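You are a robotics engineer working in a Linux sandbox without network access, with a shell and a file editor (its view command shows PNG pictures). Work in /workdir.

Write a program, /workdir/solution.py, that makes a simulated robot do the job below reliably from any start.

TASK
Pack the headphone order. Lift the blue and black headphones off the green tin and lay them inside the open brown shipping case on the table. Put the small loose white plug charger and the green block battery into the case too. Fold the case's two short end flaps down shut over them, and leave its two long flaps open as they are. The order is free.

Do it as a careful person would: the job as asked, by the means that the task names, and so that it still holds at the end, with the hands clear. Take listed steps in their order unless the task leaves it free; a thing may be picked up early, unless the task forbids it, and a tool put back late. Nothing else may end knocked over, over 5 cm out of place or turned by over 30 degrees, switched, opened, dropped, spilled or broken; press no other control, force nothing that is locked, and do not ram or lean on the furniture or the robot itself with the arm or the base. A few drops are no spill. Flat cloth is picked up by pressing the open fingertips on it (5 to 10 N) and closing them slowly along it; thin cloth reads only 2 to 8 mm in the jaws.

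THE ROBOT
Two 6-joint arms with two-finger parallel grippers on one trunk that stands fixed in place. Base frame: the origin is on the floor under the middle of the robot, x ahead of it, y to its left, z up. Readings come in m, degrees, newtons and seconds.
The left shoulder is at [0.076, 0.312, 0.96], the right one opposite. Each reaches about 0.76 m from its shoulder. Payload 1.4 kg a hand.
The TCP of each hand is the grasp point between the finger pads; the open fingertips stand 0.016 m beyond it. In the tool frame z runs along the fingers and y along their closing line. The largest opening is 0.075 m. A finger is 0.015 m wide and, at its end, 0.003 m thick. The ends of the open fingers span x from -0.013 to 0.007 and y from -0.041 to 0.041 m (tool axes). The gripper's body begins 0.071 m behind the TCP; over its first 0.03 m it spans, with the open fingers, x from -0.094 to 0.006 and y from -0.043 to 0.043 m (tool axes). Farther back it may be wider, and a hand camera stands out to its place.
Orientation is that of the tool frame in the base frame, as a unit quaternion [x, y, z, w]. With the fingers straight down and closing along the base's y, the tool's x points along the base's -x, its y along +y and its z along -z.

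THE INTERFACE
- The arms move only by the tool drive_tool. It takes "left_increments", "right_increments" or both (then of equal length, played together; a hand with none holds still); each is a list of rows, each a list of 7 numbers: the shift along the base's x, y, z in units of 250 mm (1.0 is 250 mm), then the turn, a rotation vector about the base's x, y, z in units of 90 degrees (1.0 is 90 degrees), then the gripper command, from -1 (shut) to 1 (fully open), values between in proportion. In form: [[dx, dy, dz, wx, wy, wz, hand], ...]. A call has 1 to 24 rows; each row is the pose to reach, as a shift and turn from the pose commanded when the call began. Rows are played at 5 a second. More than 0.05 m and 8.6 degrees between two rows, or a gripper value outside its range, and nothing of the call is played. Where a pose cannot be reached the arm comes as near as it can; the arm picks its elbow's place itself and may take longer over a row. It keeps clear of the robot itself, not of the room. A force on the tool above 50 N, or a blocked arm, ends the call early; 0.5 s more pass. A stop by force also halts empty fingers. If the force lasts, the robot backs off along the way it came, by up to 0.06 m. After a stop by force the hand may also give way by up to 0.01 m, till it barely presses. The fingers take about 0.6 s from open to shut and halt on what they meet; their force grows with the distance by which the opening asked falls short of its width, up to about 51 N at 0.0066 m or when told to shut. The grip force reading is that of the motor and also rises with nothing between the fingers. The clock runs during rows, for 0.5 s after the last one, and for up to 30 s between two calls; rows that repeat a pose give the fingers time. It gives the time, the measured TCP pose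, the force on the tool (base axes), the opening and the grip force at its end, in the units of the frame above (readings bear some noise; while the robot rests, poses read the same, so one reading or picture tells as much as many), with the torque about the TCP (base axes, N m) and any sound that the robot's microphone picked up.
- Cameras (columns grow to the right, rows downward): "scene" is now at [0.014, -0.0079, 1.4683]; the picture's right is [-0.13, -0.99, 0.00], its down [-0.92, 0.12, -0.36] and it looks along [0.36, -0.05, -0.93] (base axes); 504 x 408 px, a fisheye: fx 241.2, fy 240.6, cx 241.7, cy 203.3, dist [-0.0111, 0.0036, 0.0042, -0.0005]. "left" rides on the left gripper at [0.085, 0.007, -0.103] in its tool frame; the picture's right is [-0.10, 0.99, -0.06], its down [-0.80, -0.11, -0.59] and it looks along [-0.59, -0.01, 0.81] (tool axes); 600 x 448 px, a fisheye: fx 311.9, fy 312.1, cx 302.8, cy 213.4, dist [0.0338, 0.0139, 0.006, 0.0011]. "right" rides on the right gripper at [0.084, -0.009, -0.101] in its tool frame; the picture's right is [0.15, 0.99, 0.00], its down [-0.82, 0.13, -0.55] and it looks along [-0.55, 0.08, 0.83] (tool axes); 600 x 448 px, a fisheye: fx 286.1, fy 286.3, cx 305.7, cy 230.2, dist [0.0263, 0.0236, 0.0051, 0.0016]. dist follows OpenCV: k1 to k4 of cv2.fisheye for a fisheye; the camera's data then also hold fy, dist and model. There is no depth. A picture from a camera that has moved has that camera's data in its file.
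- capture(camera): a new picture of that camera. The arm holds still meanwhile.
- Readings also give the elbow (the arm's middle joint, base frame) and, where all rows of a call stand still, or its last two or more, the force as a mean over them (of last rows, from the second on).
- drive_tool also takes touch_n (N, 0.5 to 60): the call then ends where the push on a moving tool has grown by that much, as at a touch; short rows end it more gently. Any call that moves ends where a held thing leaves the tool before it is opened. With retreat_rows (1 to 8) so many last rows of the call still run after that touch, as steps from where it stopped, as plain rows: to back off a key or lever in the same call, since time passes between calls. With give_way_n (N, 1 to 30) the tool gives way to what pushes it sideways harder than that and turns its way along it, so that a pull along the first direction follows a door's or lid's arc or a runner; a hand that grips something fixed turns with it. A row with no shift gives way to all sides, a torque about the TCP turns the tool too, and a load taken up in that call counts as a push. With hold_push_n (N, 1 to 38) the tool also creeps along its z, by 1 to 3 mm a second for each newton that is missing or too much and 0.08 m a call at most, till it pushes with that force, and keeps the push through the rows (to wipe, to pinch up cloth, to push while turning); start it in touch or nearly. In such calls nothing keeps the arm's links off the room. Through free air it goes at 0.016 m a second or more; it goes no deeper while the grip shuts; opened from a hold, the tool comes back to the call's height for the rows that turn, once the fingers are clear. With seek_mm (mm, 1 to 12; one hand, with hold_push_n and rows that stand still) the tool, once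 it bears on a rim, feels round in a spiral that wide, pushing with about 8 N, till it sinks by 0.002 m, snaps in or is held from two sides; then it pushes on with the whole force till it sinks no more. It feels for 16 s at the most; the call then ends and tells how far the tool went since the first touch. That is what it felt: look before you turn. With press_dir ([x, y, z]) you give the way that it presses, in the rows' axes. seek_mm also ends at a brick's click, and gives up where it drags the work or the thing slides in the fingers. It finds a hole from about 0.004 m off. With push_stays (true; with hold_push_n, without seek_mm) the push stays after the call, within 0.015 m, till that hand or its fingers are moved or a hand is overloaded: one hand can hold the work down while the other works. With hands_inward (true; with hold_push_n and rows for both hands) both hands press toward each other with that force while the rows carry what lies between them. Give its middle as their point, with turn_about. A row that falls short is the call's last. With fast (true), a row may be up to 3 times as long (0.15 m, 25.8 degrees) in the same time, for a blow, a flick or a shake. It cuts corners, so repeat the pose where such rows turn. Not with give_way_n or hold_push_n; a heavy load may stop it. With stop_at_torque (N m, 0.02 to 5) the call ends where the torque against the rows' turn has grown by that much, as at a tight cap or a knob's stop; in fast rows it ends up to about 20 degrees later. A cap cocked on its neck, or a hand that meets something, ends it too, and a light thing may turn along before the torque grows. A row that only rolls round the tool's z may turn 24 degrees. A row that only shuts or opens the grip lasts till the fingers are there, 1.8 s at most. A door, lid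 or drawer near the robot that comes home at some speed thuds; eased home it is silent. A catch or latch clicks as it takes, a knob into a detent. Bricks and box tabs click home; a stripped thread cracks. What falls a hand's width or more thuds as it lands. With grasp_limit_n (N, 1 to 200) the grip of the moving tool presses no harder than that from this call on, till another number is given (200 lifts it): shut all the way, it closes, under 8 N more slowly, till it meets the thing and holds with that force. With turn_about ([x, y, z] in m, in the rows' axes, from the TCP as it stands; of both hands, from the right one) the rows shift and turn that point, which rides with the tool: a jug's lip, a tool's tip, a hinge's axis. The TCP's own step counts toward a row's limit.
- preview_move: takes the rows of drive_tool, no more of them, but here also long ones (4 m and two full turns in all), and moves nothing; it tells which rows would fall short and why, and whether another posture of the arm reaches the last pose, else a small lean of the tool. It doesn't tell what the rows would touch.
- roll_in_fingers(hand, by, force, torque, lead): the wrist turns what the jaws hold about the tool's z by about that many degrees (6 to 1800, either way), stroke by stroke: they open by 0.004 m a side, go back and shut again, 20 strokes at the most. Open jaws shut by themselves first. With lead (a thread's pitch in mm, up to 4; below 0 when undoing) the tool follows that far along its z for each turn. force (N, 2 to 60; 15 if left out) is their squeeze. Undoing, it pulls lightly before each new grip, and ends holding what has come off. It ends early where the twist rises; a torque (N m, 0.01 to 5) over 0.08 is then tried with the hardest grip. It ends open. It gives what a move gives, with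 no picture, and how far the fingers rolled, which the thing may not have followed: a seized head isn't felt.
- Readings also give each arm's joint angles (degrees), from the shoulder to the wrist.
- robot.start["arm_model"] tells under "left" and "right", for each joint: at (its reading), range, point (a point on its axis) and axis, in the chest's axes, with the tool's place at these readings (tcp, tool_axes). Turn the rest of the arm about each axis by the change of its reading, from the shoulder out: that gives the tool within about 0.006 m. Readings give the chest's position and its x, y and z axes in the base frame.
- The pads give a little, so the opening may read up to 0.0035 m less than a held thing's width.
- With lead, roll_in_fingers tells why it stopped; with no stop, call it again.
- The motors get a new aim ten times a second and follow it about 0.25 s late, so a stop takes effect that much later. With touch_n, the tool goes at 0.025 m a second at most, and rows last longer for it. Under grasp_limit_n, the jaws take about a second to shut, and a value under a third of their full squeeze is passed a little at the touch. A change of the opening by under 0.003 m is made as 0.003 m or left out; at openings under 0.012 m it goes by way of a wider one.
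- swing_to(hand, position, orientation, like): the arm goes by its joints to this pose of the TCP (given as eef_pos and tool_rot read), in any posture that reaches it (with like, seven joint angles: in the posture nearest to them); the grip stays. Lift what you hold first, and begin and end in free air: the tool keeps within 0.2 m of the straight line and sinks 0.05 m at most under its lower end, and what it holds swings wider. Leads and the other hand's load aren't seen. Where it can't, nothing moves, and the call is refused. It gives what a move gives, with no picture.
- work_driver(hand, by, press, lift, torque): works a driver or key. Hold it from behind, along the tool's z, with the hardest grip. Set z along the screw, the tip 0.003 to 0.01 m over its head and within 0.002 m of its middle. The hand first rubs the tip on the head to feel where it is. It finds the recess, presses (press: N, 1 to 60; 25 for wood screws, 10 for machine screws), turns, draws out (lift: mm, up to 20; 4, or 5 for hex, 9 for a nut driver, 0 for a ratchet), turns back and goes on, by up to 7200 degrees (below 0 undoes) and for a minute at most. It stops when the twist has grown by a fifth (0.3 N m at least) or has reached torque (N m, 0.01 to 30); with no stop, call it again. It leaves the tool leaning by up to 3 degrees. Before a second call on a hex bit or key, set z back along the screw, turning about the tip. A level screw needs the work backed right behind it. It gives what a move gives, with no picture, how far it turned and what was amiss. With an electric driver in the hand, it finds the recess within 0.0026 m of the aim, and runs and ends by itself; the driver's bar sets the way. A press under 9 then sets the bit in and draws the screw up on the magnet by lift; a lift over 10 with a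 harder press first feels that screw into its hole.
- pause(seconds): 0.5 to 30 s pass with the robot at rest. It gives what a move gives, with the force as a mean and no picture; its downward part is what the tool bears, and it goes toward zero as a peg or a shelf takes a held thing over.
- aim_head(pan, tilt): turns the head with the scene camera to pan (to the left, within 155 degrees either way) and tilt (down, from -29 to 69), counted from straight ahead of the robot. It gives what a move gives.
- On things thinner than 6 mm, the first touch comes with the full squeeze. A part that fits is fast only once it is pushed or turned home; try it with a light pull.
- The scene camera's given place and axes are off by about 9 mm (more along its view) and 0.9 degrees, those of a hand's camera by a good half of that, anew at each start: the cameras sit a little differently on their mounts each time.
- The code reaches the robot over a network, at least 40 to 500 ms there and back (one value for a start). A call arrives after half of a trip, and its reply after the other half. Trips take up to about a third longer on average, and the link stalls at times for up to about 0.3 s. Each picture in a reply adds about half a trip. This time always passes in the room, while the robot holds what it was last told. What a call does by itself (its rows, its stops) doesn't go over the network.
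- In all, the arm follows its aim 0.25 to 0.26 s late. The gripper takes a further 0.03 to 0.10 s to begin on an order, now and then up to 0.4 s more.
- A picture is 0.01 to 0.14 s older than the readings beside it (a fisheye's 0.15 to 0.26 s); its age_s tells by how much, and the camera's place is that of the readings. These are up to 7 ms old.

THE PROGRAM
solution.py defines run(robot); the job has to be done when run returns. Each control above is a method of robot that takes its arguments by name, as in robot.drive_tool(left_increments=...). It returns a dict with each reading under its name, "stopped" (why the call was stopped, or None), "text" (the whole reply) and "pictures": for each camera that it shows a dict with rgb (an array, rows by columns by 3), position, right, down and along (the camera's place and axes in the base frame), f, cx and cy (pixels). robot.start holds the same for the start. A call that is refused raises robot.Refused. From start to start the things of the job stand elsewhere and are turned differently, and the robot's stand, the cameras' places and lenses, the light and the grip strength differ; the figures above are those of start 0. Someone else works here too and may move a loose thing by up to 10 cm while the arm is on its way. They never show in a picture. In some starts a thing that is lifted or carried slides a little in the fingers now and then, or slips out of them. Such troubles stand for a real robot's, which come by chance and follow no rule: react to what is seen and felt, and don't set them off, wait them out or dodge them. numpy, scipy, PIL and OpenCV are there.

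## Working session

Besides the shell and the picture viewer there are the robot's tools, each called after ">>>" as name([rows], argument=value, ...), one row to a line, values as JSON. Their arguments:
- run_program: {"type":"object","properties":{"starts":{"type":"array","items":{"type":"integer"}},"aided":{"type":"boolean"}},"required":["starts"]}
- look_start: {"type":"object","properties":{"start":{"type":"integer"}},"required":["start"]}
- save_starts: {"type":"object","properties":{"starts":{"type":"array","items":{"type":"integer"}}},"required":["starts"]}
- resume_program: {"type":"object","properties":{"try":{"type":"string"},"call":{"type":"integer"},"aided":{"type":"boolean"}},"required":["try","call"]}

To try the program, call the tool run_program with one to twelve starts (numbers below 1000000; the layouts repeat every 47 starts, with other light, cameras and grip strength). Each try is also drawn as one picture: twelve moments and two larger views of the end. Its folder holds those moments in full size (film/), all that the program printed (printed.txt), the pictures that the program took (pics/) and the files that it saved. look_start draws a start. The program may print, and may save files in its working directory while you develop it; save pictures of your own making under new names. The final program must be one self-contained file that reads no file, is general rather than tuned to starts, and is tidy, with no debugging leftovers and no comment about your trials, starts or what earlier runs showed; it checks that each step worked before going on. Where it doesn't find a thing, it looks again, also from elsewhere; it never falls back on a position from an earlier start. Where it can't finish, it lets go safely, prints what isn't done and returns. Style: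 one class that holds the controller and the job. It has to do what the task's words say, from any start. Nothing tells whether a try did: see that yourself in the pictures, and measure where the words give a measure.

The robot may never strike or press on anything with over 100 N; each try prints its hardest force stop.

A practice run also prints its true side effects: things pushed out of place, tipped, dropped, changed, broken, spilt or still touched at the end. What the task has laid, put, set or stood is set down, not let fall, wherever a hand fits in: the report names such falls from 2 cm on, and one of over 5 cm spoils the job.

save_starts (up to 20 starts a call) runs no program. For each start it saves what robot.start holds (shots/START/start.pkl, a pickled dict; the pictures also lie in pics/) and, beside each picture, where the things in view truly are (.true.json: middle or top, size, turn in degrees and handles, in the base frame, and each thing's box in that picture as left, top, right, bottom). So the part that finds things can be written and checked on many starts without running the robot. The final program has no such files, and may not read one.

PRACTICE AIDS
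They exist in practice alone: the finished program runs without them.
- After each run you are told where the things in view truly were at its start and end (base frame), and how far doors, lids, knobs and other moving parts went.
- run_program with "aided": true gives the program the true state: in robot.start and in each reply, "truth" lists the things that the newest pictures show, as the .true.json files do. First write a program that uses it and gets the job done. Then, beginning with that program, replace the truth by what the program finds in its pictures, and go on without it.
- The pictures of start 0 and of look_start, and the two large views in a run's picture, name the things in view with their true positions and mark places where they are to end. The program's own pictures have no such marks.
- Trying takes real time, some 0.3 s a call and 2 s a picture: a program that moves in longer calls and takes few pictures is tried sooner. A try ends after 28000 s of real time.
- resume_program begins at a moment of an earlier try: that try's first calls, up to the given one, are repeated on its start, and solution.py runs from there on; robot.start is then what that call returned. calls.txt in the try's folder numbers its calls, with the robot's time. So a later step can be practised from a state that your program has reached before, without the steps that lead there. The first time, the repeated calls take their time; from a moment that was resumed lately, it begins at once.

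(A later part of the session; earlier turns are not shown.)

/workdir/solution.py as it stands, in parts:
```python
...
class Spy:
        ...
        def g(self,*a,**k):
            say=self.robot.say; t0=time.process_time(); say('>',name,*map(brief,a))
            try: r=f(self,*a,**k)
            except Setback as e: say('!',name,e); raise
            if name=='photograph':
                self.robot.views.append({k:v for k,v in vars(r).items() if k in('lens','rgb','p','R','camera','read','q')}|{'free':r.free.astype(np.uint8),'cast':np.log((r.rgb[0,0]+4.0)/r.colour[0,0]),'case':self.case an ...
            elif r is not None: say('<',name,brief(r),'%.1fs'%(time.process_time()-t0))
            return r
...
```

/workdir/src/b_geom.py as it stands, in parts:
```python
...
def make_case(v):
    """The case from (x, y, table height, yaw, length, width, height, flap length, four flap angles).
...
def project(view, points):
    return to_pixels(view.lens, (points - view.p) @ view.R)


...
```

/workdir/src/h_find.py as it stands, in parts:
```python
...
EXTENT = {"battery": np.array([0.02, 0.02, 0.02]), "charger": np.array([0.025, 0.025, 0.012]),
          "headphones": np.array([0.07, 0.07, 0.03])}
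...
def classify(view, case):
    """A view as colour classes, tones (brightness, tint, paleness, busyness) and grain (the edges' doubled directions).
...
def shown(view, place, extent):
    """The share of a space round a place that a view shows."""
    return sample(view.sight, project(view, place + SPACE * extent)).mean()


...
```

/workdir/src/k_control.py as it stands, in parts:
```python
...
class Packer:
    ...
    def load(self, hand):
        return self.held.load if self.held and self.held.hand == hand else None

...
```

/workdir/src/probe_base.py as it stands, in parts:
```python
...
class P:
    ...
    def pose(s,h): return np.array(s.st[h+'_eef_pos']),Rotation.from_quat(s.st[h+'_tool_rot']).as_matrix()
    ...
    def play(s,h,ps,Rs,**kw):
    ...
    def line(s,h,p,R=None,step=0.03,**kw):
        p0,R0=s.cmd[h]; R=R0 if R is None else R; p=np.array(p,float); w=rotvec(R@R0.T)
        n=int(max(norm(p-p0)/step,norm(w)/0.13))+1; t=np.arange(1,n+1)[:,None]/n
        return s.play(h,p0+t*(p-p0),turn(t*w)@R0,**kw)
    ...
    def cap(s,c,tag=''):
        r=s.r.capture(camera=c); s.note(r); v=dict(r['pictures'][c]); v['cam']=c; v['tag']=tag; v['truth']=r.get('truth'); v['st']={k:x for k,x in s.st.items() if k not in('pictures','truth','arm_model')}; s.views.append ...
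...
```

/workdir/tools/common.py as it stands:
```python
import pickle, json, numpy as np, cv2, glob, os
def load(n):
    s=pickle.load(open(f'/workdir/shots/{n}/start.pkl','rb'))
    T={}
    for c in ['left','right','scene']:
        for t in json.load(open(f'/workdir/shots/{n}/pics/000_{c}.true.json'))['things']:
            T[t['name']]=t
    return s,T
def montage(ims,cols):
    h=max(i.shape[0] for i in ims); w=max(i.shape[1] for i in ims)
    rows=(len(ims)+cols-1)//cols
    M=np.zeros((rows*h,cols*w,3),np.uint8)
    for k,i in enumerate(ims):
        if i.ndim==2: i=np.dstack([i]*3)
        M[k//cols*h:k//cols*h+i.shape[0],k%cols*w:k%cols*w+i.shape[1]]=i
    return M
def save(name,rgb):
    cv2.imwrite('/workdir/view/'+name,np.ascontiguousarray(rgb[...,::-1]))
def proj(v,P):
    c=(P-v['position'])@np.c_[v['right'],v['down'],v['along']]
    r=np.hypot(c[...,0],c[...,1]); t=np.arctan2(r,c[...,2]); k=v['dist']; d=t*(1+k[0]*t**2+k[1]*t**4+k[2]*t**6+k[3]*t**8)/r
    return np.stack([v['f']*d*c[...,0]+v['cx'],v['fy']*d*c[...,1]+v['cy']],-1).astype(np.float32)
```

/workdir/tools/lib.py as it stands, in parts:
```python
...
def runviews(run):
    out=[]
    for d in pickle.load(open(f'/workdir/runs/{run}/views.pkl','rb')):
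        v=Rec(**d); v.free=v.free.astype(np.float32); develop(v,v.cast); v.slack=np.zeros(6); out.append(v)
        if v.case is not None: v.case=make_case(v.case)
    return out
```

View /workdir/runs/014_start25/film.png

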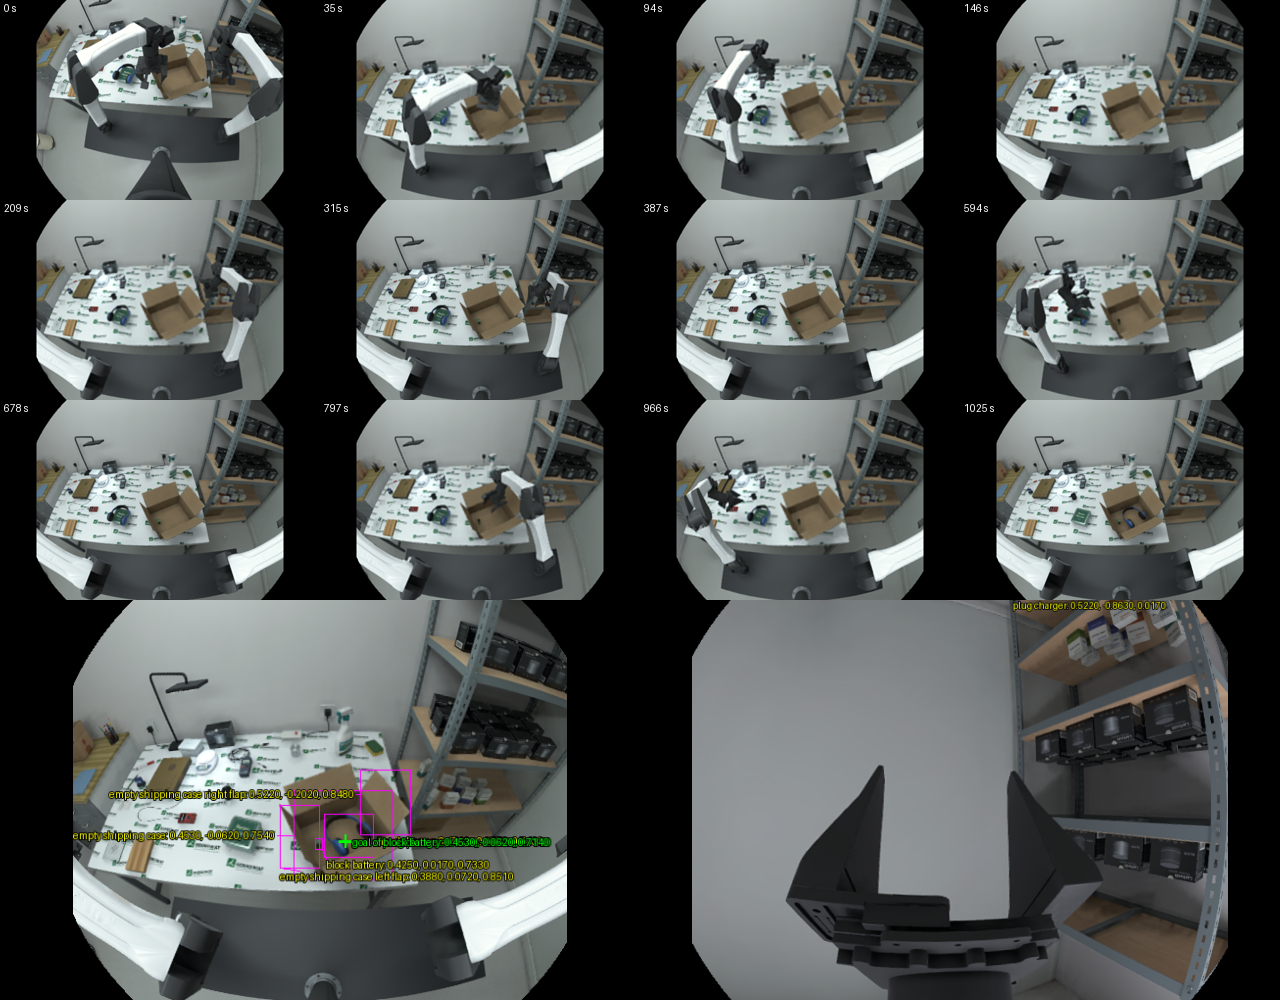

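```bash
cd /workdir && sed -n '285,420p' runs/014_start25/log.txt | grep -v -E '^> (photograph|settle|best_transfer|room_for)|^< (plan_pack|approach|room_for|locate)' | cut -c1-230
```

```text
> pack charger
> plan_packing charger
< best_transfer {hand=left cost=0.267 taken=0.134 u=[ 0.182  0.009 -0.009 -0.001  0.005 -0.022 -0.002  0.842 -0.024  0.029]} 0.8s
< best_transfer {hand=right cost=0.575 taken=0.247 u=[ 0.    -0.079  0.063 -0.001  0.003 -0.011 -0.016 -3.965  0.155  0.128]} 1.0s
> take {hand=right cost=0.575 taken=0.247 u=[ 0.    -0.079  0.063 -0.001  0.003 -0.011 -0.016 -3.965  0.155  0.128]}
> approach right [-0.013  1.034  1.27   0.833  0.079  0.068] 0.065
> travel right [-0.247  1.038  0.864  1.312  0.372 -0.133]
   #120 right 15 t 313.6 [0.4958, -0.3462, 0.8498] F [3.5, -0.3, 0.2] open 0.0749 0.0  
      off [ 1. -0.  5.]
> confirm_case
   #122 capture scene
   #123 right 8 t 317.6 [0.4935, -0.3223, 0.7895] F [-10.2, 2.1, 0.3] open 0.0749 0.1  
      off [ 0. -0.  5.]
   #124 right 1 t 318.6 [0.4936, -0.3218, 0.7865] F [-6.7, 0.5, 1.8] open 0.0749 0.0  
      off [0. 0. 2.]
> last_look {hand=right cost=0.575 taken=0.247 u=[ 0.    -0.079  0.063 -0.001  0.003 -0.011 -0.016 -3.965  0.155  0.128]}
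   #126 capture right
  last look {name=charger u=[ 0.481 -0.282  0.706  3.003  0.858] v=[ 0.481 -0.282  0.706  3.003  0.037  0.03   0.021] quality=1.133 stance=0 close=1}
< last_look [-0.002  0.    -0.   ] 0.1s
   #127 right 9 t 322.8 [0.4777, -0.2829, 0.7329] F [-1.8, -0.4, 0.7] open 0.0749 0.1  
      off [ 0. -1. -2.]
> set_grip right 0.000 30
   #128 right 3 t 326.2 [0.4773, -0.2826, 0.7327] F [0.0, -0.7, 0.7] open 0.031 27.1  
   #129 right 15 t 327.8 [0.4785, -0.2946, 0.7614] F [-1.7, 0.8, -0.5] open 0.0163 0.0 stopped in row 5 (right hand): the held thing left the tool; the commanded pose is now the measured one ['stopped in row 5 (right hand): the he
! take stopped in row 5 (right hand): the held thing left the tool; the commanded pose is now the measured one
! pack stopped in row 5 (right hand): the held thing left the tool; the commanded pose is now the measured one
> recover
> set_grip right 0.000 30
   #131 right 3 t 331.1 [0.4787, -0.2941, 0.7613] F [0.2, 0.6, 0.1] open 0.0 6.4  
> check_case
   #132 right 10 t 333.8 [0.4802, -0.3174, 0.8254] F [1.2, -0.4, -2.4] open 0.0 5.7  
      off [-4.  1. -9.]
> travel right [-1.309 -0.611  1.484  1.431  0.     0.   ]
   #133 right 16 t 337.8 [0.1084, -0.4587, 1.1823] F [1.5, -0.6, 3.6] open 0.0 6.2  
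      off [-1. -2.  1.]
   #135 capture scene
> pack charger
> locate charger
  found {name=charger u=[0.336 0.225 0.71  1.441 0.881] v=[0.336 0.225 0.71  1.441 0.038 0.031 0.022] quality=0.205 stance=0 close=0}
> look_closely charger [ 0.479 -0.294  0.729]
> set_grip right 0.075 15
   #136 right 3 t 342.1 [0.1097, -0.4577, 1.1817] F [-1.7, -0.7, 1.7] open 0.0749 0.0  
> travel right [-0.429  0.409  1.86   0.82   0.341  1.848]
   #137 right 14 t 345.7 [0.4372, -0.3654, 0.8792] F [0.1, -0.9, 2.6] open 0.0749 0.0  
      off [-1. -3.  3.]
   #139 capture right
  found {name=charger u=[ 0.474 -0.283  0.71   3.022  0.888] v=[ 0.474 -0.283  0.71   3.022  0.038  0.031  0.022] quality=0.876 stance=0 close=1}
> look_closely charger [ 0.474 -0.283  0.721]
> travel right [-0.288  0.409  1.811  0.586  0.34  -0.177]
   #140 right 18 t 352.7 [0.4421, -0.3572, 0.8652] F [-0.2, -0.8, 0.3] open 0.0749 0.0  
      off [-3. -0. -1.]
   #142 capture right
  found {name=charger u=[ 0.474 -0.282  0.708  3.057  0.882] v=[ 0.474 -0.282  0.708  3.057  0.038  0.031  0.022] quality=0.806 stance=0 close=2}
> plan_packing charger
< best_transfer {hand=left cost=0.322 taken=0.171 u=[ 0.136  0.028  0.039 -0.003  0.005 -0.026 -0.002  0.842 -0.     0.076]} 0.8s
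< best_transfer {hand=right cost=0.593 taken=0.330 u=[ 0.135 -0.038  0.069 -0.     0.003 -0.013 -0.015  2.224 -0.033 -0.062]} 1.0s
> take {hand=right cost=0.593 taken=0.330 u=[ 0.135 -0.038  0.069 -0.     0.003 -0.013 -0.015  2.224 -0.033 -0.062]}
> set_grip right 0.075 15
   #143 right 3 t 358.8 [0.4421, -0.3572, 0.8652] F [-1.4, 0.1, 0.2] open 0.0749 0.0  
> approach right [0.012 1.165 1.051 1.06  0.041 0.022] 0.065
> travel right [-0.241  1.052  0.848  1.393  0.268 -0.224]
   #144 right 6 t 360.8 [0.4737, -0.3601, 0.8453] F [-7.7, 1.4, 0.2] open 0.0749 0.1  
      off [-1. -1.  4.]
> confirm_case
   #146 capture scene
   #147 right 9 t 365.0 [0.4838, -0.3213, 0.7861] F [-7.8, 0.8, 1.5] open 0.0749 0.0  
      off [-1. -1.  5.]
   #148 right 1 t 366.0 [0.487, -0.3214, 0.7818] F [-13.0, 1.7, 1.0] open 0.0749 0.1  
      off [ 2. -1.  1.]
> last_look {hand=right cost=0.593 taken=0.330 u=[ 0.135 -0.038  0.069 -0.     0.003 -0.013 -0.015  2.224 -0.033 -0.062]}
   #150 capture right
  last look {name=charger u=[ 0.475 -0.276  0.701  3.013  0.877] v=[ 0.475 -0.276  0.701  3.013  0.038  0.031  0.021] quality=1.037 stance=0 close=1}
< last_look [-0.001  0.002  0.   ] 0.1s
   #151 right 10 t 370.7 [0.4732, -0.2782, 0.7333] F [1.6, -1.3, 0.5] open 0.0749 0.1  
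      off [3. 0. 1.]
> set_grip right 0.000 30
   #152 right 3 t 374.0 [0.473, -0.2784, 0.7331] F [-2.4, 0.2, 1.5] open 0.031 26.4  
   #153 right 17 t 378.5 [0.4766, -0.3331, 0.8332] F [1.0, 0.1, -1.6] open 0.0163 0.1 stopped in row 17 (right hand): the held thing left the tool; the commanded pose is now the measured one ['heard: thud, thud', 'stopped in row 1
! take stopped in row 17 (right hand): the held thing left the tool; the commanded pose is now the measured one
! pack stopped in row 17 (right hand): the held thing left the tool; the commanded pose is now the measured one
> recover
> set_grip right 0.000 30
   #155 right 3 t 381.6 [0.4765, -0.333, 0.8329] F [0.3, 0.2, -0.9] open 0.0 2.2  
> check_case
> travel right [-1.309 -0.611  1.484  1.431  0.     0.   ]
   #156 right 16 t 385.6 [0.1094, -0.4589, 1.1835] F [2.6, 1.3, 4.3] open 0.0 2.8  
      off [-0. -2.  2.]
   #158 capture scene
> pack charger
> locate charger
  found {name=charger u=[0.432 0.439 0.707 1.881 0.962] v=[0.432 0.439 0.707 1.881 0.041 0.034 0.024] quality=0.206 stance=0 close=0}
> look_closely charger [ 0.476 -0.333  0.729]
> set_grip right 0.075 15
   #159 right 3 t 389.9 [0.1091, -0.4574, 1.1827] F [0.3, 0.7, -1.8] open 0.0749 0.1  
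> travel right [-0.404  0.364  1.946  0.647  0.487  1.869]
   #160 right 14 t 393.5 [0.4569, -0.3425, 0.8924] F [0.6, -1.0, 2.6] open 0.0749 0.0  
      off [ 1. -3.  1.]
   #162 capture right
  found {name=charger u=[ 0.387 -0.218  0.711 -3.209  1.084] v=[ 0.387 -0.218  0.711 -3.209  0.047  0.038  0.027] quality=0.495 stance=0 close=1}
> look_closely charger [ 0.617 -0.14   0.729]
> travel right [ 0.474  0.912  0.872  1.153 -0.391 -1.678]
   #163 right 24 t 401.7 [0.5462, -0.1987, 0.9894] F [0.4, -0.5, 0.1] open 0.0749 0.1  
   #164 right 14 t 405.3 [0.5685, -0.151, 0.9168] F [-12.5, -7.3, -3.3] open 0.0749 0.0  
      off [-2. -2.  3.]
   #166 capture right
  found {name=charger u=[ 0.387 -0.218  0.711 -3.209  1.084] v=[ 0.387 -0.218  0.711 -3.209  0.047  0.038  0.027] quality=0.495 stance=0 close=1}
> look_closely charger [ 0.387 -0.218  0.724]
> travel right [ 0.167  0.455  1.392  1.396  0.138 -0.289]
   #167 right 15 t 411.7 [0.3715, -0.2304, 0.9489] F [6.1, 1.2, 0.0] open 0.0749 0.1  
```

```bash
cd /workdir && for f in runs/*/log.txt; do if grep -q "left the tool" $f; then echo "== $f"; grep -E "^> (pack|tow) |left the tool.*\[|set_grip (left|right) 0.000 (30|45|25)" -A1 $f | grep -E "^> (pack|tow)|#" | grep -B2 "left the tool" | cut -c1-150; fi; done
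```

```text
== runs/008_start1/log.txt
> pack charger
   #94 right 3 t 214.2 [0.3684, -0.2537, 0.849] F [-0.6, 0.5, 0.6] open 0.0365 27.3  
   #95 right 19 t 217.9 [0.3387, -0.2808, 0.9147] F [0.6, -0.9, 1.0] open 0.0 0.1 stopped in row 12 (right hand): the held thing left the tool; the co
== runs/010_start40/log.txt
   #130 right 3 t 333.8 [0.5228, -0.2384, 0.9531] F [-2.1, 0.3, -0.7] open 0.0027 28.1  
   #151 right 3 t 373.5 [0.7008, -0.3438, 0.8051] F [1.6, -0.3, 2.1] open 0.0485 26.7  
   #157 right 15 t 393.0 [0.5726, -0.0037, 0.855] F [12.1, 3.4, -0.5] open 0.0234 0.1 stopped in row 15 (right hand): the held thing left the tool; th
== runs/014_start25/log.txt
> pack charger
   #128 right 3 t 326.2 [0.4773, -0.2826, 0.7327] F [0.0, -0.7, 0.7] open 0.031 27.1  
   #129 right 15 t 327.8 [0.4785, -0.2946, 0.7614] F [-1.7, 0.8, -0.5] open 0.0163 0.0 stopped in row 5 (right hand): the held thing left the tool; th
--
> pack charger
   #152 right 3 t 374.0 [0.473, -0.2784, 0.7331] F [-2.4, 0.2, 1.5] open 0.031 26.4  
   #153 right 17 t 378.5 [0.4766, -0.3331, 0.8332] F [1.0, 0.1, -1.6] open 0.0163 0.1 stopped in row 17 (right hand): the held thing left the tool; th
== runs/014_start26/log.txt
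> pack battery
> pack battery
   #106 right 3 t 253.4 [0.4003, -0.1554, 0.7607] F [-0.4, 0.4, -0.2] open 0.0166 30.5 stopped in row 1 (right hand): the held thing left the tool; th
== runs/014_start27/log.txt
> pack charger
   #86 right 3 t 222.3 [0.5323, -0.292, 0.7429] F [-2.1, -0.7, 0.1] open 0.032 26.5  
   #87 right 13 t 224.3 [0.5283, -0.3037, 0.7821] F [-0.6, 0.5, -2.1] open 0.017 0.1 stopped in row 7 (right hand): the held thing left the tool; the 
```

```bash
cd /workdir && cat src/probe_base.py | head -50; sed -n '124,131p' runs/014_start25/calls.txt | cut -c1-900
```

```text
import pickle
def frame(z,x):
    z=unit(z); x=np.array(x,float); x=unit(x-z*(x@z)); return np.c_[x,np.cross(z,x),z]
class P:
    def __init__(s,robot):
        s.r=robot; s.st=robot.start; s.g={'left':1,'right':1}; s.log=open('log.txt','w'); s.views=[]
        s.cmd={h:s.pose(h) for h in HANDS}; s.T={}; s.note(robot.start)
    def note(s,r):
        t=r.get('truth')
        if t:
            for x in (t['things'] if isinstance(t,dict) else t): s.T[x['name']]=x
    def say(s,*a): print(*a,file=s.log,flush=True)
    def pose(s,h): return np.array(s.st[h+'_eef_pos']),Rotation.from_quat(s.st[h+'_tool_rot']).as_matrix()
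    def q(s,h): return inverse(h,*s.cmd[h])[0]
    def play(s,h,ps,Rs,**kw):
        for i in range(0,len(ps),24):
            p0,R0=s.cmd[h]
            rows=[[*((p-p0)/0.25),*(rotvec(R@R0.T)/(np.pi/2)),s.g[h]] for p,R in zip(ps[i:i+24],Rs[i:i+24])]
            s.st=s.r.drive_tool(**{h+'_increments':np.array(rows).tolist()},**kw)
            s.cmd[h]=(ps[i:i+24][-1],Rs[i:i+24][-1])
            extra=[l for l in s.st['text'].split('\n') if not l.startswith(('left_','right_','chest','head','t:')) and 'allow a turn' not in l]
            p,R=s.pose(h)
            s.say(h,s.st['t'],'at',p,'err',np.round(1000*(p-s.cmd[h][0]),1),np.degrees(rotvec(R@s.cmd[h][1].T)).round(1),'F',s.st[h+'_contact_force'],s.st[h+'_opening'],s.st['stopped'],extra)
            if s.st['stopped']: s.cmd[h]=s.pose(h); return False
        return True
    def line(s,h,p,R=None,step=0.03,**kw):
        p0,R0=s.cmd[h]; R=R0 if R is None else R; p=np.array(p,float); w=rotvec(R@R0.T)
        n=int(max(norm(p-p0)/step,norm(w)/0.13))+1; t=np.arange(1,n+1)[:,None]/n
        return s.play(h,p0+t*(p-p0),turn(t*w)@R0,**kw)
    def joint(s,h,q):
        q0=s.q(h)
        for n in range(1,200):
            ps,Rs,_=forward(h,q0+np.linspace(0,1,n+1)[:,None]*(q-q0))
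            if norm(np.diff(ps,axis=0)).max()<0.04 and norm(rotvec(Rs[1:]@Rs[:-1].transpose(0,2,1))).max()<0.135: break
        return s.play(h,ps[1:],Rs[1:])
    def cap(s,c,tag=''):
        r=s.r.capture(camera=c); s.note(r); v=dict(r['pictures'][c]); v['cam']=c; v['tag']=tag; v['truth']=r.get('truth'); v['st']={k:x for k,x in s.st.items() if k not in('pictures','truth','arm_model')}; s.views.append(v); return v
    def dump(s): pickle.dump((s.views,s.T),open('views.pkl','wb'))
def true_case(T):
    c=T['empty shipping case']; L,W,H=c['size']; yaw=np.radians(c['yaw']); ang=np.radians([40,45,40,45.]); ys=[]
    for k,t in T.items():
        if 'flap' in k:
            o=np.cross(t['axis'],UP); a=np.arctan2(o[1],o[0]); i=int(round((a-yaw)/(np.pi/2))); ang[i%4]=np.radians(t['now']); ys.append(a-i*np.pi/2)
    return make_case([*c['centre'][:2],c['foot_top_z'][0],np.mean(ys+[yaw]),L-0.004,W-0.004,H,0.49*W,*ang])
124 318.6 s drive_tool
125 319.8 s pause
126 320.1 s capture
127 322.8 s drive_tool
128 326.2 s drive_tool
129 327.8 s drive_tool
130 329.6 s pause
131 331.1 s drive_tool
```

```bash
cd /workdir && cat > src/probe4.py <<'E'

np.set_printoptions(precision=4,suppress=True,linewidth=200,legacy='1.25')
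def run(robot):
    s=P(robot); h='right'
    def show(tag):
        s.cap(h); t=s.T['plug charger']; p,R=s.pose(h)
        print(tag,'tcp',p,'charger in tool mm',((np.array(t['centre'])-p)@R*1000).round(1),t['foot_top_z'],s.st[h+'_opening'],s.st[h+'_grasp_force'],s.st['stopped'])
    show('open')
    s.g[h]=-1; p,R=s.cmd[h]
    s.play(h,[p]*3,[R]*3,grasp_limit_n=30); show('shut')
    for k in range(8):
        ok=s.line(h,s.cmd[h][0]+[0,-0.005,0.012],step=0.007); show(k)
        if not ok: break
E
cat src/a_kin.py src/b_geom.py src/probe_base.py src/probe4.py > solution.py
```

```text
(no output)
```

>>> resume_program(try="014_start25", call=127, aided=true)

```text
start 25: the program ran to its end; ended at 330 s after 7 calls; force stops 0; side effects: the hand isn't clear of charger; picture: runs/015_start25/film.png
truly, at the start (base frame, m): headphones middle [0.455, 0.294, 0.784], turned -104.0 degrees; case top [0.453, -0.062, 0.711], turned -64.0 degrees; plug charger middle [0.471, -0.28, 0.717], turned 172.0 degrees; empty shipping case middle [0.453, -0.062, 0.754], turned -64.0 degrees; block battery middle [0.352, -0.273, 0.728], turned 165.0 degrees; empty shipping case right flap middle [0.522, -0.202, 0.848], turned to 30.0 degrees (shut -90.0, open 60.0); empty shipping case left flap middle [0.388, 0.072, 0.851], turned to 20.7 degrees (shut -90.0, open 60.0); empty shipping case front flap middle [0.327, -0.124, 0.843], turned to 45.0 degrees (shut -90.0, open 60.0); empty shipping case back flap middle [0.58, 0.001, 0.843], turned to 45.0 degrees (shut -90.0, open 60.0); biscuit tin lid middle [0.455, 0.294, 0.747], turned -104.0 degrees; biscuit tin middle [0.455, 0.294, 0.728], turned -104.0 degrees
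truly, at the end (base frame, m): headphones middle [0.455, 0.294, 0.784], turned -104.0 degrees; case top [0.453, -0.061, 0.711], turned -64.0 degrees; plug charger middle [0.466, -0.283, 0.717], turned 175.0 degrees; empty shipping case middle [0.453, -0.061, 0.754], turned -64.0 degrees; block battery middle [0.425, 0.017, 0.734], turned -170.0 degrees; empty shipping case right flap middle [0.522, -0.202, 0.848], turned to 30.0 degrees (shut -90.0, open 60.0); empty shipping case left flap middle [0.388, 0.072, 0.851], turned to 20.7 degrees (shut -90.0, open 60.0); empty shipping case front flap middle [0.327, -0.124, 0.843], turned to 45.1 degrees (shut -90.0, open 60.0); empty shipping case back flap middle [0.58, 0.001, 0.843], turned to 45.0 degrees (shut -90.0, open 60.0); granite tile middle [0.754, -0.065, 0.713], turned -85.0 degrees; audio lead box middle [0.762, -0.557, 0.542], turned -50.0 degrees
truly, parts that move: empty shipping case right flap turns from -90 (shut) to 60 (open) degrees: 30 at the start, 30 to 30 on the way, 30 at the end; empty shipping case left flap turns from -90 (shut) to 60 (open) degrees: 20.7 at the start, 20.7 to 20.7 on the way, 20.7 at the end; empty shipping case front flap turns from -90 (shut) to 60 (open) degrees: 45 at the start, 45 to 45.1 on the way, 45.1 at the end; empty shipping case back flap turns from -90 (shut) to 60 (open) degrees: 45 at the start, 45 to 45 on the way, 45 at the end; music player play button slides from 0 (shut) to 1 (open) mm: -0 at the start, -0 to -0 on the way, -0 at the end
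open tcp [ 0.4775 -0.2829  0.7331] charger in tool mm [ 6.2  0.3 16.5] [0.706, 0.728] 0.0749 0.1 None
shut tcp [ 0.4772 -0.2827  0.7329] charger in tool mm [ 5.7 -1.8 16. ] [0.706, 0.728] 0.031 26.7 None
0 tcp [ 0.4716 -0.2848  0.7349] charger in tool mm [ 5.9  0.3 16.4] [0.707, 0.73] 0.031 26.6 None
1 tcp [ 0.4729 -0.2906  0.7485] charger in tool mm [ 5.8  3.2 32.5] [0.706, 0.728] 0.0166 0.2 stopped in row 2 (right hand): the held thing left the tool; the commanded pose is now the measured one
```

```bash
cd /workdir && ls runs/015_start25/pics | tail -5 && python - <<'E'
import sys; sys.path.insert(0,'tools')
from lib import *
import glob
fs=sorted(glob.glob('runs/015_start25/pics/*right.png'))[-4:]
from PIL import Image
ims=[cv2.resize(np.array(Image.open(f).convert('RGB'))[140:340,200:420],None,fx=2,fy=2,interpolation=cv2.INTER_CUBIC) for f in fs]
save('a.png',montage(ims,4))
E
sed -i "s/    show('open')/    s.line(h,s.cmd[h][0]+[0,0,-0.008],step=0.004); show('open')/" src/probe4.py; cat src/a_kin.py src/b_geom.py src/probe_base.py src/probe4.py > solution.py
```

```text
163_right.png
165_right.json
165_right.png
167_right.json
167_right.png
```

View /workdir/view/a.png

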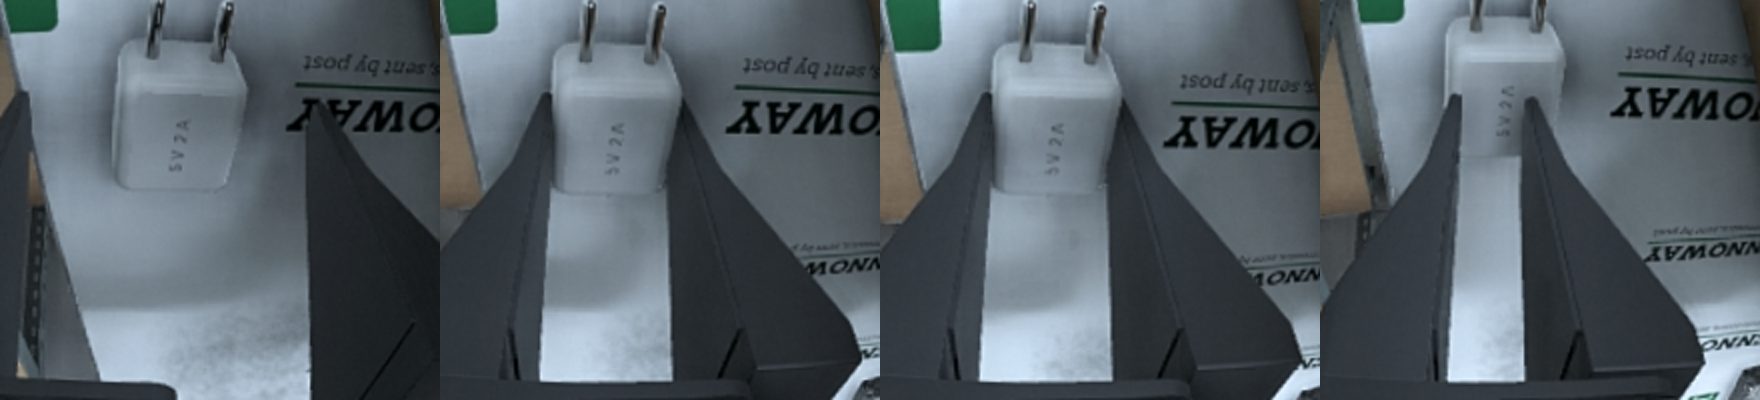

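>>> resume_program(try="014_start25", call=127, aided=true)

```text
start 25: the program ran to its end; ended at 341 s after 20 calls; force stops 0; side effects: charger is still touched; picture: runs/016_start25/film.png
truly, at the start (base frame, m): headphones middle [0.455, 0.294, 0.784], turned -104.0 degrees; case top [0.453, -0.062, 0.711], turned -64.0 degrees; plug charger middle [0.471, -0.28, 0.717], turned 172.0 degrees; empty shipping case middle [0.453, -0.062, 0.754], turned -64.0 degrees; block battery middle [0.352, -0.273, 0.728], turned 165.0 degrees; empty shipping case right flap middle [0.522, -0.202, 0.848], turned to 30.0 degrees (shut -90.0, open 60.0); empty shipping case left flap middle [0.388, 0.072, 0.851], turned to 20.7 degrees (shut -90.0, open 60.0); empty shipping case front flap middle [0.327, -0.124, 0.843], turned to 45.0 degrees (shut -90.0, open 60.0); empty shipping case back flap middle [0.58, 0.001, 0.843], turned to 45.0 degrees (shut -90.0, open 60.0); biscuit tin lid middle [0.455, 0.294, 0.747], turned -104.0 degrees; biscuit tin middle [0.455, 0.294, 0.728], turned -104.0 degrees
truly, at the end (base frame, m): headphones middle [0.455, 0.294, 0.784], turned -104.0 degrees; case top [0.453, -0.061, 0.711], turned -64.0 degrees; plug charger middle [0.466, -0.318, 0.798], turned 176.0 degrees; empty shipping case middle [0.453, -0.061, 0.754], turned -64.0 degrees; block battery middle [0.425, 0.017, 0.734], turned -170.0 degrees; empty shipping case right flap middle [0.522, -0.202, 0.848], turned to 30.0 degrees (shut -90.0, open 60.0); empty shipping case left flap middle [0.388, 0.072, 0.851], turned to 20.7 degrees (shut -90.0, open 60.0); empty shipping case front flap middle [0.327, -0.124, 0.843], turned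 to 45.1 degrees (shut -90.0, open 60.0); empty shipping case back flap middle [0.58, 0.001, 0.843], turned to 45.0 degrees (shut -90.0, open 60.0); granite tile middle [0.754, -0.065, 0.713], turned -85.0 degrees; speaker carton middle [0.784, -0.598, 0.938], turned -84.0 degrees
truly, parts that move: empty shipping case right flap turns from -90 (shut) to 60 (open) degrees: 30 at the start, 30 to 30 on the way, 30 at the end; empty shipping case left flap turns from -90 (shut) to 60 (open) degrees: 20.7 at the start, 20.7 to 20.7 on the way, 20.7 at the end; empty shipping case front flap turns from -90 (shut) to 60 (open) degrees: 45 at the start, 45 to 45.1 on the way, 45.1 at the end; empty shipping case back flap turns from -90 (shut) to 60 (open) degrees: 45 at the start, 45 to 45 on the way, 45 at the end
open tcp [ 0.4783 -0.2835  0.729 ] charger in tool mm [ 7.2  1.3 12.5] [0.706, 0.728] 0.0749 0.0 None
shut tcp [ 0.4783 -0.2836  0.7272] charger in tool mm [ 7.1 -0.4 10.5] [0.706, 0.728] 0.0312 27.3 None
0 tcp [ 0.4733 -0.2856  0.7291] charger in tool mm [ 7.   0.6 10.6] [0.707, 0.731] 0.0312 27.0 None
1 tcp [ 0.4723 -0.2908  0.7384] charger in tool mm [ 6.9  0.8 11. ] [0.716, 0.74] 0.0312 26.9 None
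2 tcp [ 0.4727 -0.296   0.7507] charger in tool mm [ 7.3  0.8 12.3] [0.726, 0.753] 0.0305 27.1 None
3 tcp [ 0.4716 -0.3009  0.7613] charger in tool mm [ 7.1 -0.3 11.8] [0.737, 0.763] 0.0305 27.4 None
4 tcp [ 0.4729 -0.3061  0.7729] charger in tool mm [ 7.4 -0.2 12.4] [0.748, 0.775] 0.0305 27.0 None
5 tcp [ 0.4744 -0.3098  0.7856] charger in tool mm [ 7.   0.6 12.2] [0.761, 0.788] 0.0305 27.2 None
6 tcp [ 0.4745 -0.3149  0.7982] charger in tool mm [ 7.  -0.3 11.7] [0.773, 0.8] 0.0305 27.0 None
7 tcp [ 0.4737 -0.3205  0.8093] charger in tool mm [ 7.3  0.3 11.9] [0.785, 0.812] 0.0305 27.7 None
```

```bash
cd /workdir && cat > src/probe4.py <<'E'

np.set_printoptions(precision=4,suppress=True,linewidth=200,legacy='1.25')
def run(robot):
    s=P(robot); h='right'
    def show(tag):
        p,R=s.pose(h)
        print(tag,'cmd',s.cmd[h][0],'tcp',p,s.st[h+'_contact_force'],s.st[h+'_opening'],s.st['stopped'],[l for l in s.st['text'].split('\n') if not l.startswith(('left_','right_','chest','head','t:')) and 'allow a turn' not in l])
    show('open')
    for k in range(7):
        s.line(h,s.cmd[h][0]+[0,0,-0.005],step=0.007); show(k)
    s.line(h,s.cmd[h][0]+[0,0,0.045],step=0.007); show('up')
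    s.line(h,s.cmd[h][0]+[0,0,-0.01],step=0.007); show('down')
    p,R=s.cmd[h]
    for k in range(2):
        s.play(h,[p]*5,[R]*5,hold_push_n=2,press_dir=[0,0,-1]); show('press')
    s.play(h,[p]*2,[R]*2); show('still')
    s.g[h]=-1
    s.play(h,[p]*3,[R]*3,grasp_limit_n=30); show('shut')
    for k in range(3):
        s.line(h,s.cmd[h][0]+[0,-0.005,0.02],step=0.007); show(k)
        s.cap(h); t=s.T['plug charger']; p,R=s.pose(h); print(((np.array(t['centre'])-p)@R*1000).round(1),t['foot_top_z'])
E
cat src/a_kin.py src/b_geom.py src/probe_base.py src/probe4.py > solution.py
```

```text
(no output)
```

>>> resume_program(try="014_start25", call=127, aided=true)

```text
start 25: the program ran to its end; ended at 346 s after 19 calls; force stops 0; side effects: charger is still touched; picture: runs/017_start25/film.png
truly, at the start (base frame, m): headphones middle [0.455, 0.294, 0.784], turned -104.0 degrees; case top [0.453, -0.062, 0.711], turned -64.0 degrees; plug charger middle [0.471, -0.28, 0.717], turned 172.0 degrees; empty shipping case middle [0.453, -0.062, 0.754], turned -64.0 degrees; block battery middle [0.352, -0.273, 0.728], turned 165.0 degrees; empty shipping case right flap middle [0.522, -0.202, 0.848], turned to 30.0 degrees (shut -90.0, open 60.0); empty shipping case left flap middle [0.388, 0.072, 0.851], turned to 20.7 degrees (shut -90.0, open 60.0); empty shipping case front flap middle [0.327, -0.124, 0.843], turned to 45.0 degrees (shut -90.0, open 60.0); empty shipping case back flap middle [0.58, 0.001, 0.843], turned to 45.0 degrees (shut -90.0, open 60.0); biscuit tin lid middle [0.455, 0.294, 0.747], turned -104.0 degrees; biscuit tin middle [0.455, 0.294, 0.728], turned -104.0 degrees
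truly, at the end (base frame, m): headphones middle [0.455, 0.294, 0.784], turned -104.0 degrees; case top [0.453, -0.061, 0.711], turned -64.0 degrees; plug charger middle [0.461, -0.294, 0.755], turned 175.0 degrees; empty shipping case middle [0.453, -0.061, 0.754], turned -64.0 degrees; block battery middle [0.425, 0.017, 0.734], turned -170.0 degrees; empty shipping case right flap middle [0.522, -0.202, 0.848], turned to 30.0 degrees (shut -90.0, open 60.0); empty shipping case left flap middle [0.388, 0.072, 0.851], turned to 20.7 degrees (shut -90.0, open 60.0); empty shipping case front flap middle [0.327, -0.124, 0.843], turned to 45.1 degrees (shut -90.0, open 60.0); empty shipping case back flap middle [0.58, 0.001, 0.843], turned to 45.0 degrees (shut -90.0, open 60.0); granite tile middle [0.754, -0.065, 0.713], turned -85.0 degrees; audio lead box middle [0.762, -0.557, 0.542], turned -50.0 degrees
truly, parts that move: empty shipping case right flap turns from -90 (shut) to 60 (open) degrees: 30 at the start, 30 to 30 on the way, 30 at the end; empty shipping case left flap turns from -90 (shut) to 60 (open) degrees: 20.7 at the start, 20.7 to 20.7 on the way, 20.7 at the end; empty shipping case front flap turns from -90 (shut) to 60 (open) degrees: 45 at the start, 45 to 45.1 on the way, 45.1 at the end; empty shipping case back flap turns from -90 (shut) to 60 (open) degrees: 45 at the start, 45 to 45 on the way, 45 at the end
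open cmd [ 0.4775 -0.2829  0.7331] tcp [ 0.4775 -0.2829  0.7331] [-2.2, -0.1, 1.1] 0.0749 None []
0 cmd [ 0.4775 -0.2829  0.7281] tcp [ 0.4786 -0.2831  0.7322] [-2.5, -0.5, 0.5] 0.0749 None []
1 cmd [ 0.4775 -0.2829  0.7231] tcp [ 0.4784 -0.283   0.7278] [-4.9, -0.6, 2.5] 0.0749 None []
2 cmd [ 0.4775 -0.2829  0.7181] tcp [ 0.4787 -0.2828  0.7254] [-3.3, -1.1, 3.2] 0.0749 None []
3 cmd [ 0.4775 -0.2829  0.7131] tcp [ 0.4788 -0.2829  0.7252] [-7.9, -1.0, 5.0] 0.0749 None []
4 cmd [ 0.4775 -0.2829  0.7081] tcp [ 0.4788 -0.2832  0.7249] [-7.0, 0.4, 7.6] 0.0746 None []
5 cmd [ 0.4775 -0.2829  0.7031] tcp [ 0.4791 -0.283   0.7247] [-5.9, 0.0, 8.3] 0.0746 None []
6 cmd [ 0.4775 -0.2829  0.6981] tcp [ 0.4791 -0.2834  0.7244] [-5.7, -0.8, 11.7] 0.0746 None []
up cmd [ 0.4775 -0.2829  0.7431] tcp [ 0.4767 -0.2829  0.7352] [5.0, -0.6, -1.8] 0.0749 None []
down cmd [ 0.4775 -0.2829  0.7331] tcp [ 0.4794 -0.2832  0.7336] [2.5, -0.6, 0.4] 0.0749 None []
press cmd [ 0.4775 -0.2829  0.7331] tcp [ 0.4799 -0.2829  0.7253] [-3.2, 0.1, 2.5] 0.0749 None []
press cmd [ 0.4775 -0.2829  0.7331] tcp [ 0.48   -0.2832  0.7251] [-5.3, 0.1, 4.9] 0.0749 None []
still cmd [ 0.4775 -0.2829  0.7331] tcp [ 0.48   -0.2832  0.7251] [-5.8, 0.3, 4.4] 0.0749 None []
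shut cmd [ 0.4775 -0.2829  0.7331] tcp [ 0.482  -0.2854  0.7231] [-5.0, -0.5, 4.7] 0.031 None []
0 cmd [ 0.4775 -0.2879  0.7531] tcp [ 0.4781 -0.2875  0.7253] [8.2, -0.8, -3.1] 0.031 None []
[11.   0.5  7.8] [0.706, 0.73]
1 cmd [ 0.4775 -0.2929  0.7731] tcp [ 0.473  -0.2913  0.7412] [1.3, 0.3, -2.5] 0.031 None []
[10.7  0.3  7.9] [0.722, 0.746]
2 cmd [ 0.4775 -0.2979  0.7931] tcp [ 0.4722 -0.2966  0.7617] [2.3, 0.5, -1.9] 0.031 None []
[11.   0.6  7.5] [0.743, 0.767]
```

```bash
cd /workdir && cat tools/lib.py | head -60; sed -n '52,70p' runs/014_start25/log.txt | cut -c1-200
```

```text
import sys,os,time; sys.path.insert(0,'/workdir/tools')
os.environ['OPENBLAS_NUM_THREADS']='1'
from common import *
for f in sorted(glob.glob('/workdir/src/[a-j]_*.py'))+['/workdir/src/probe_base.py']:
    exec(compile(open(f).read(),f,'exec'))
np.set_printoptions(precision=3,suppress=True,linewidth=200,legacy='1.25')
def getviews(run):
    V,T=pickle.load(open(f'/workdir/runs/{run}/views.pkl','rb')); out=[]
    for v in V:
        w=read_picture(v); w.camera=v['cam']; w.tag=v['tag']; w.st=v['st']
        if w.camera!='scene':
            w.tcp=np.array(w.st[w.camera+'_eef_pos']); w.tool=Rotation.from_quat(w.st[w.camera+'_tool_rot']).as_matrix()
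            w.opening=w.st[w.camera+'_opening']
        out.append(w)
    return out,T
def prep(V):
    for cam in set(v.camera for v in V):
        vs=[v for v in V if v.camera==cam]; cs=np.array([colour_cast(v.rgb) for v in vs]); w=cs[:,0]-cs[:,2]
        cast=np.median(cs[w<w.min()+0.12],0)
        for v in vs:
            develop(v,cast); v.slack=np.zeros(6); v.read=Rec(lens=v.lens,p=v.p,R=v.R)
            if cam=='scene': v.free=free_sight(v.lens)
            else:
                v.mount=Rec(lens=v.lens,p=v.tool.T@(v.p-v.tcp),R=v.tool.T@v.R); v.free=free_sight(v.lens,v.mount,v.opening,14); v.read=v.mount; v.q=inverse(TURRET[cam],v.tcp,v.tool)[0]
def draw(v,case=None,m=None,k=1):
    im=(v.rgb*(0.6+0.4*v.free[...,None])).astype(np.uint8)
    if k!=1: im=cv2.resize(im,None,fx=k,fy=k,interpolation=cv2.INTER_CUBIC)
    if case is not None:
        i,px,t,n,o,_=visible_edges(v,case)
        for p,oo in zip(px,o): cv2.circle(im,tuple(np.int32(np.round((p+.5)*k-.5))),1,(255,0,0) if oo else (0,0,255),-1)
    if m is not None:
        for p in m.pixels: cv2.circle(im,tuple(np.int32(np.round((p+.5)*k-.5))),1,(0,255,0),-1)
    return im
def calviews(n):
    V,T=getviews(f'006_start{n}'); prep(V); cv,cal,ps=pickle.load(open(f'/workdir/runs/006_start{n}/ba.pkl','rb'))
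    for v,(p,R,s) in zip(V,ps):
        v.p,v.R,v.slack=p,R,s
        if v.camera!='scene': v.free=free_sight(v.lens,shifted(v.read,cal[v.camera][9:]),v.opening,6)
    tc=true_case(T); fl=round((cv[3]-tc.yaw)/np.pi)%2; cv[8:]=np.roll(tc.v[8:],2*fl)
    return V,T,make_case(cv),cal
def crop(v,P,r,size=150,pts=None,img=None):
    c=project(v,np.array(P)); k=size/2/(r*v.lens.f[0]/norm(P-v.p))
    im=cv2.warpAffine(v.rgb if img is None else img,np.array([[k,0,size/2-k*c[0]],[0,k,size/2-k*c[1]]]),(size,size),flags=cv2.INTER_CUBIC)
    if pts is not None:
        for p in (project(v,pts)-c)*k+size/2: cv2.circle(im,tuple(np.int32(np.round(p))),1,(255,0,0),-1)
    return im
def sees(v,case,P): return sample(v.free,project(v,np.array([P])))[0]>0.9 and not hidden(v.p,np.array([P]),case_boxes(case))[0]
def true_things(T):
    o={}
    if 'headphones' in T:
        t=T['headphones']; s=t['size'][1]/0.168; o['headphones']=make_headphones([*t['centre'][:2],t['centre'][2]-0.0325*s,np.radians(t['yaw']+90),s])
    if 'plug charger' in T:
        t=T['plug charger']; L,W,H=t['size']; y=np.radians(t['yaw']); c=np.array(t['centre'])-heading(y)*0.15*L
        o['charger']=make_block('charger',[*c[:2],t['foot_top_z'][0],y,0.7*L,W,H])
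    if 'block battery' in T:
        t=T['block battery']; o['battery']=make_block('battery',[*t['centre'][:2],t['foot_top_z'][0],np.radians(t['yaw']),*t['size']])
    return o

def runviews(run):
    out=[]
  found {name=battery u=[ 0.355 -0.273  0.711  2.746  0.904] v=[ 0.355 -0.273  0.711  2.746  0.023  0.015  0.039] quality=0.734 stance=0 close=0}
> look_closely battery [ 0.355 -0.273  0.73 ]
> travel right [-0.471  0.493  1.967  1.027  0.541  0.866]
   #29 right 10 t 75.8 [0.3403, -0.3055, 0.8702] F [1.7, -0.1, 2.4] open 0.0749 0.1  
      off [4. 1. 3.]
> photograph right
   #31 capture right
  found {name=battery u=[ 0.353 -0.274  0.709 -3.425  0.913] v=[ 0.353 -0.274  0.709 -3.425  0.023  0.015  0.039] quality=0.835 stance=0 close=1}
> look_closely battery [ 0.353 -0.274  0.728]
> travel right [-0.473  0.016  2.304  0.593  0.362  0.153]
   #32 right 9 t 80.9 [0.3138, -0.3479, 0.8713] F [3.0, -0.2, -0.9] open 0.0749 0.0  
      off [1. 1. 0.]
> photograph right
   #34 capture right
  found {name=battery u=[ 0.354 -0.276  0.71  -3.452  0.898] v=[ 0.354 -0.276  0.71  -3.452  0.023  0.015  0.039] quality=0.841 stance=0 close=2}
< locate {name=battery u=[ 0.354 -0.276  0.71  -3.452  0.898] v=[ 0.354 -0.276  0.71  -3.452  0.023  0.015  0.039] quality=0.841 stance=0 close=2} 2.7s
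> locate charger
  found {name=charger u=[0.667 0.473 0.709 1.567 0.915] v=[0.667 0.473 0.709 1.567 0.039 0.032 0.022] quality=0.221 stance=0 close=0}
> look_closely charger [0.606 0.008 0.729]
```

```bash
cd /workdir && sed -n '59,80p' tools/lib.py && python - <<'E'
import sys; sys.path.insert(0,'tools')
from lib import *
V=runviews('014_start25')
D=pickle.load(open('runs/014_start25/views.pkl','rb'))
P=np.array([0.479,-0.281,0.72]); case=make_case(D[9]['case'])
ims=[]
for v,d in list(zip(V,D))[:24]:
    px=project(v,P)
    if (px>0).all() and (px<v.lens.size).all():
        c=classify(v,case)
        im=v.rgb.copy(); im=(im*(0.6+0.4*c.sight[...,None])).astype(np.uint8); cv2.circle(im,tuple(np.int32(px)),30,(255,0,0),1)
        cv2.putText(im,'%d %.2f'%(d['n'],shown(c,P,EXTENT['charger'])),(10,40),0,1.2,(255,255,0),2)
        ims.append(cv2.resize(im,(360,270)))
save('a.png',montage(ims,5))
E
```

```text
def runviews(run):
    out=[]
    for d in pickle.load(open(f'/workdir/runs/{run}/views.pkl','rb')):
        v=Rec(**d); v.free=v.free.astype(np.float32); develop(v,v.cast); v.slack=np.zeros(6); out.append(v)
        if v.case is not None: v.case=make_case(v.case)
    return out
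```

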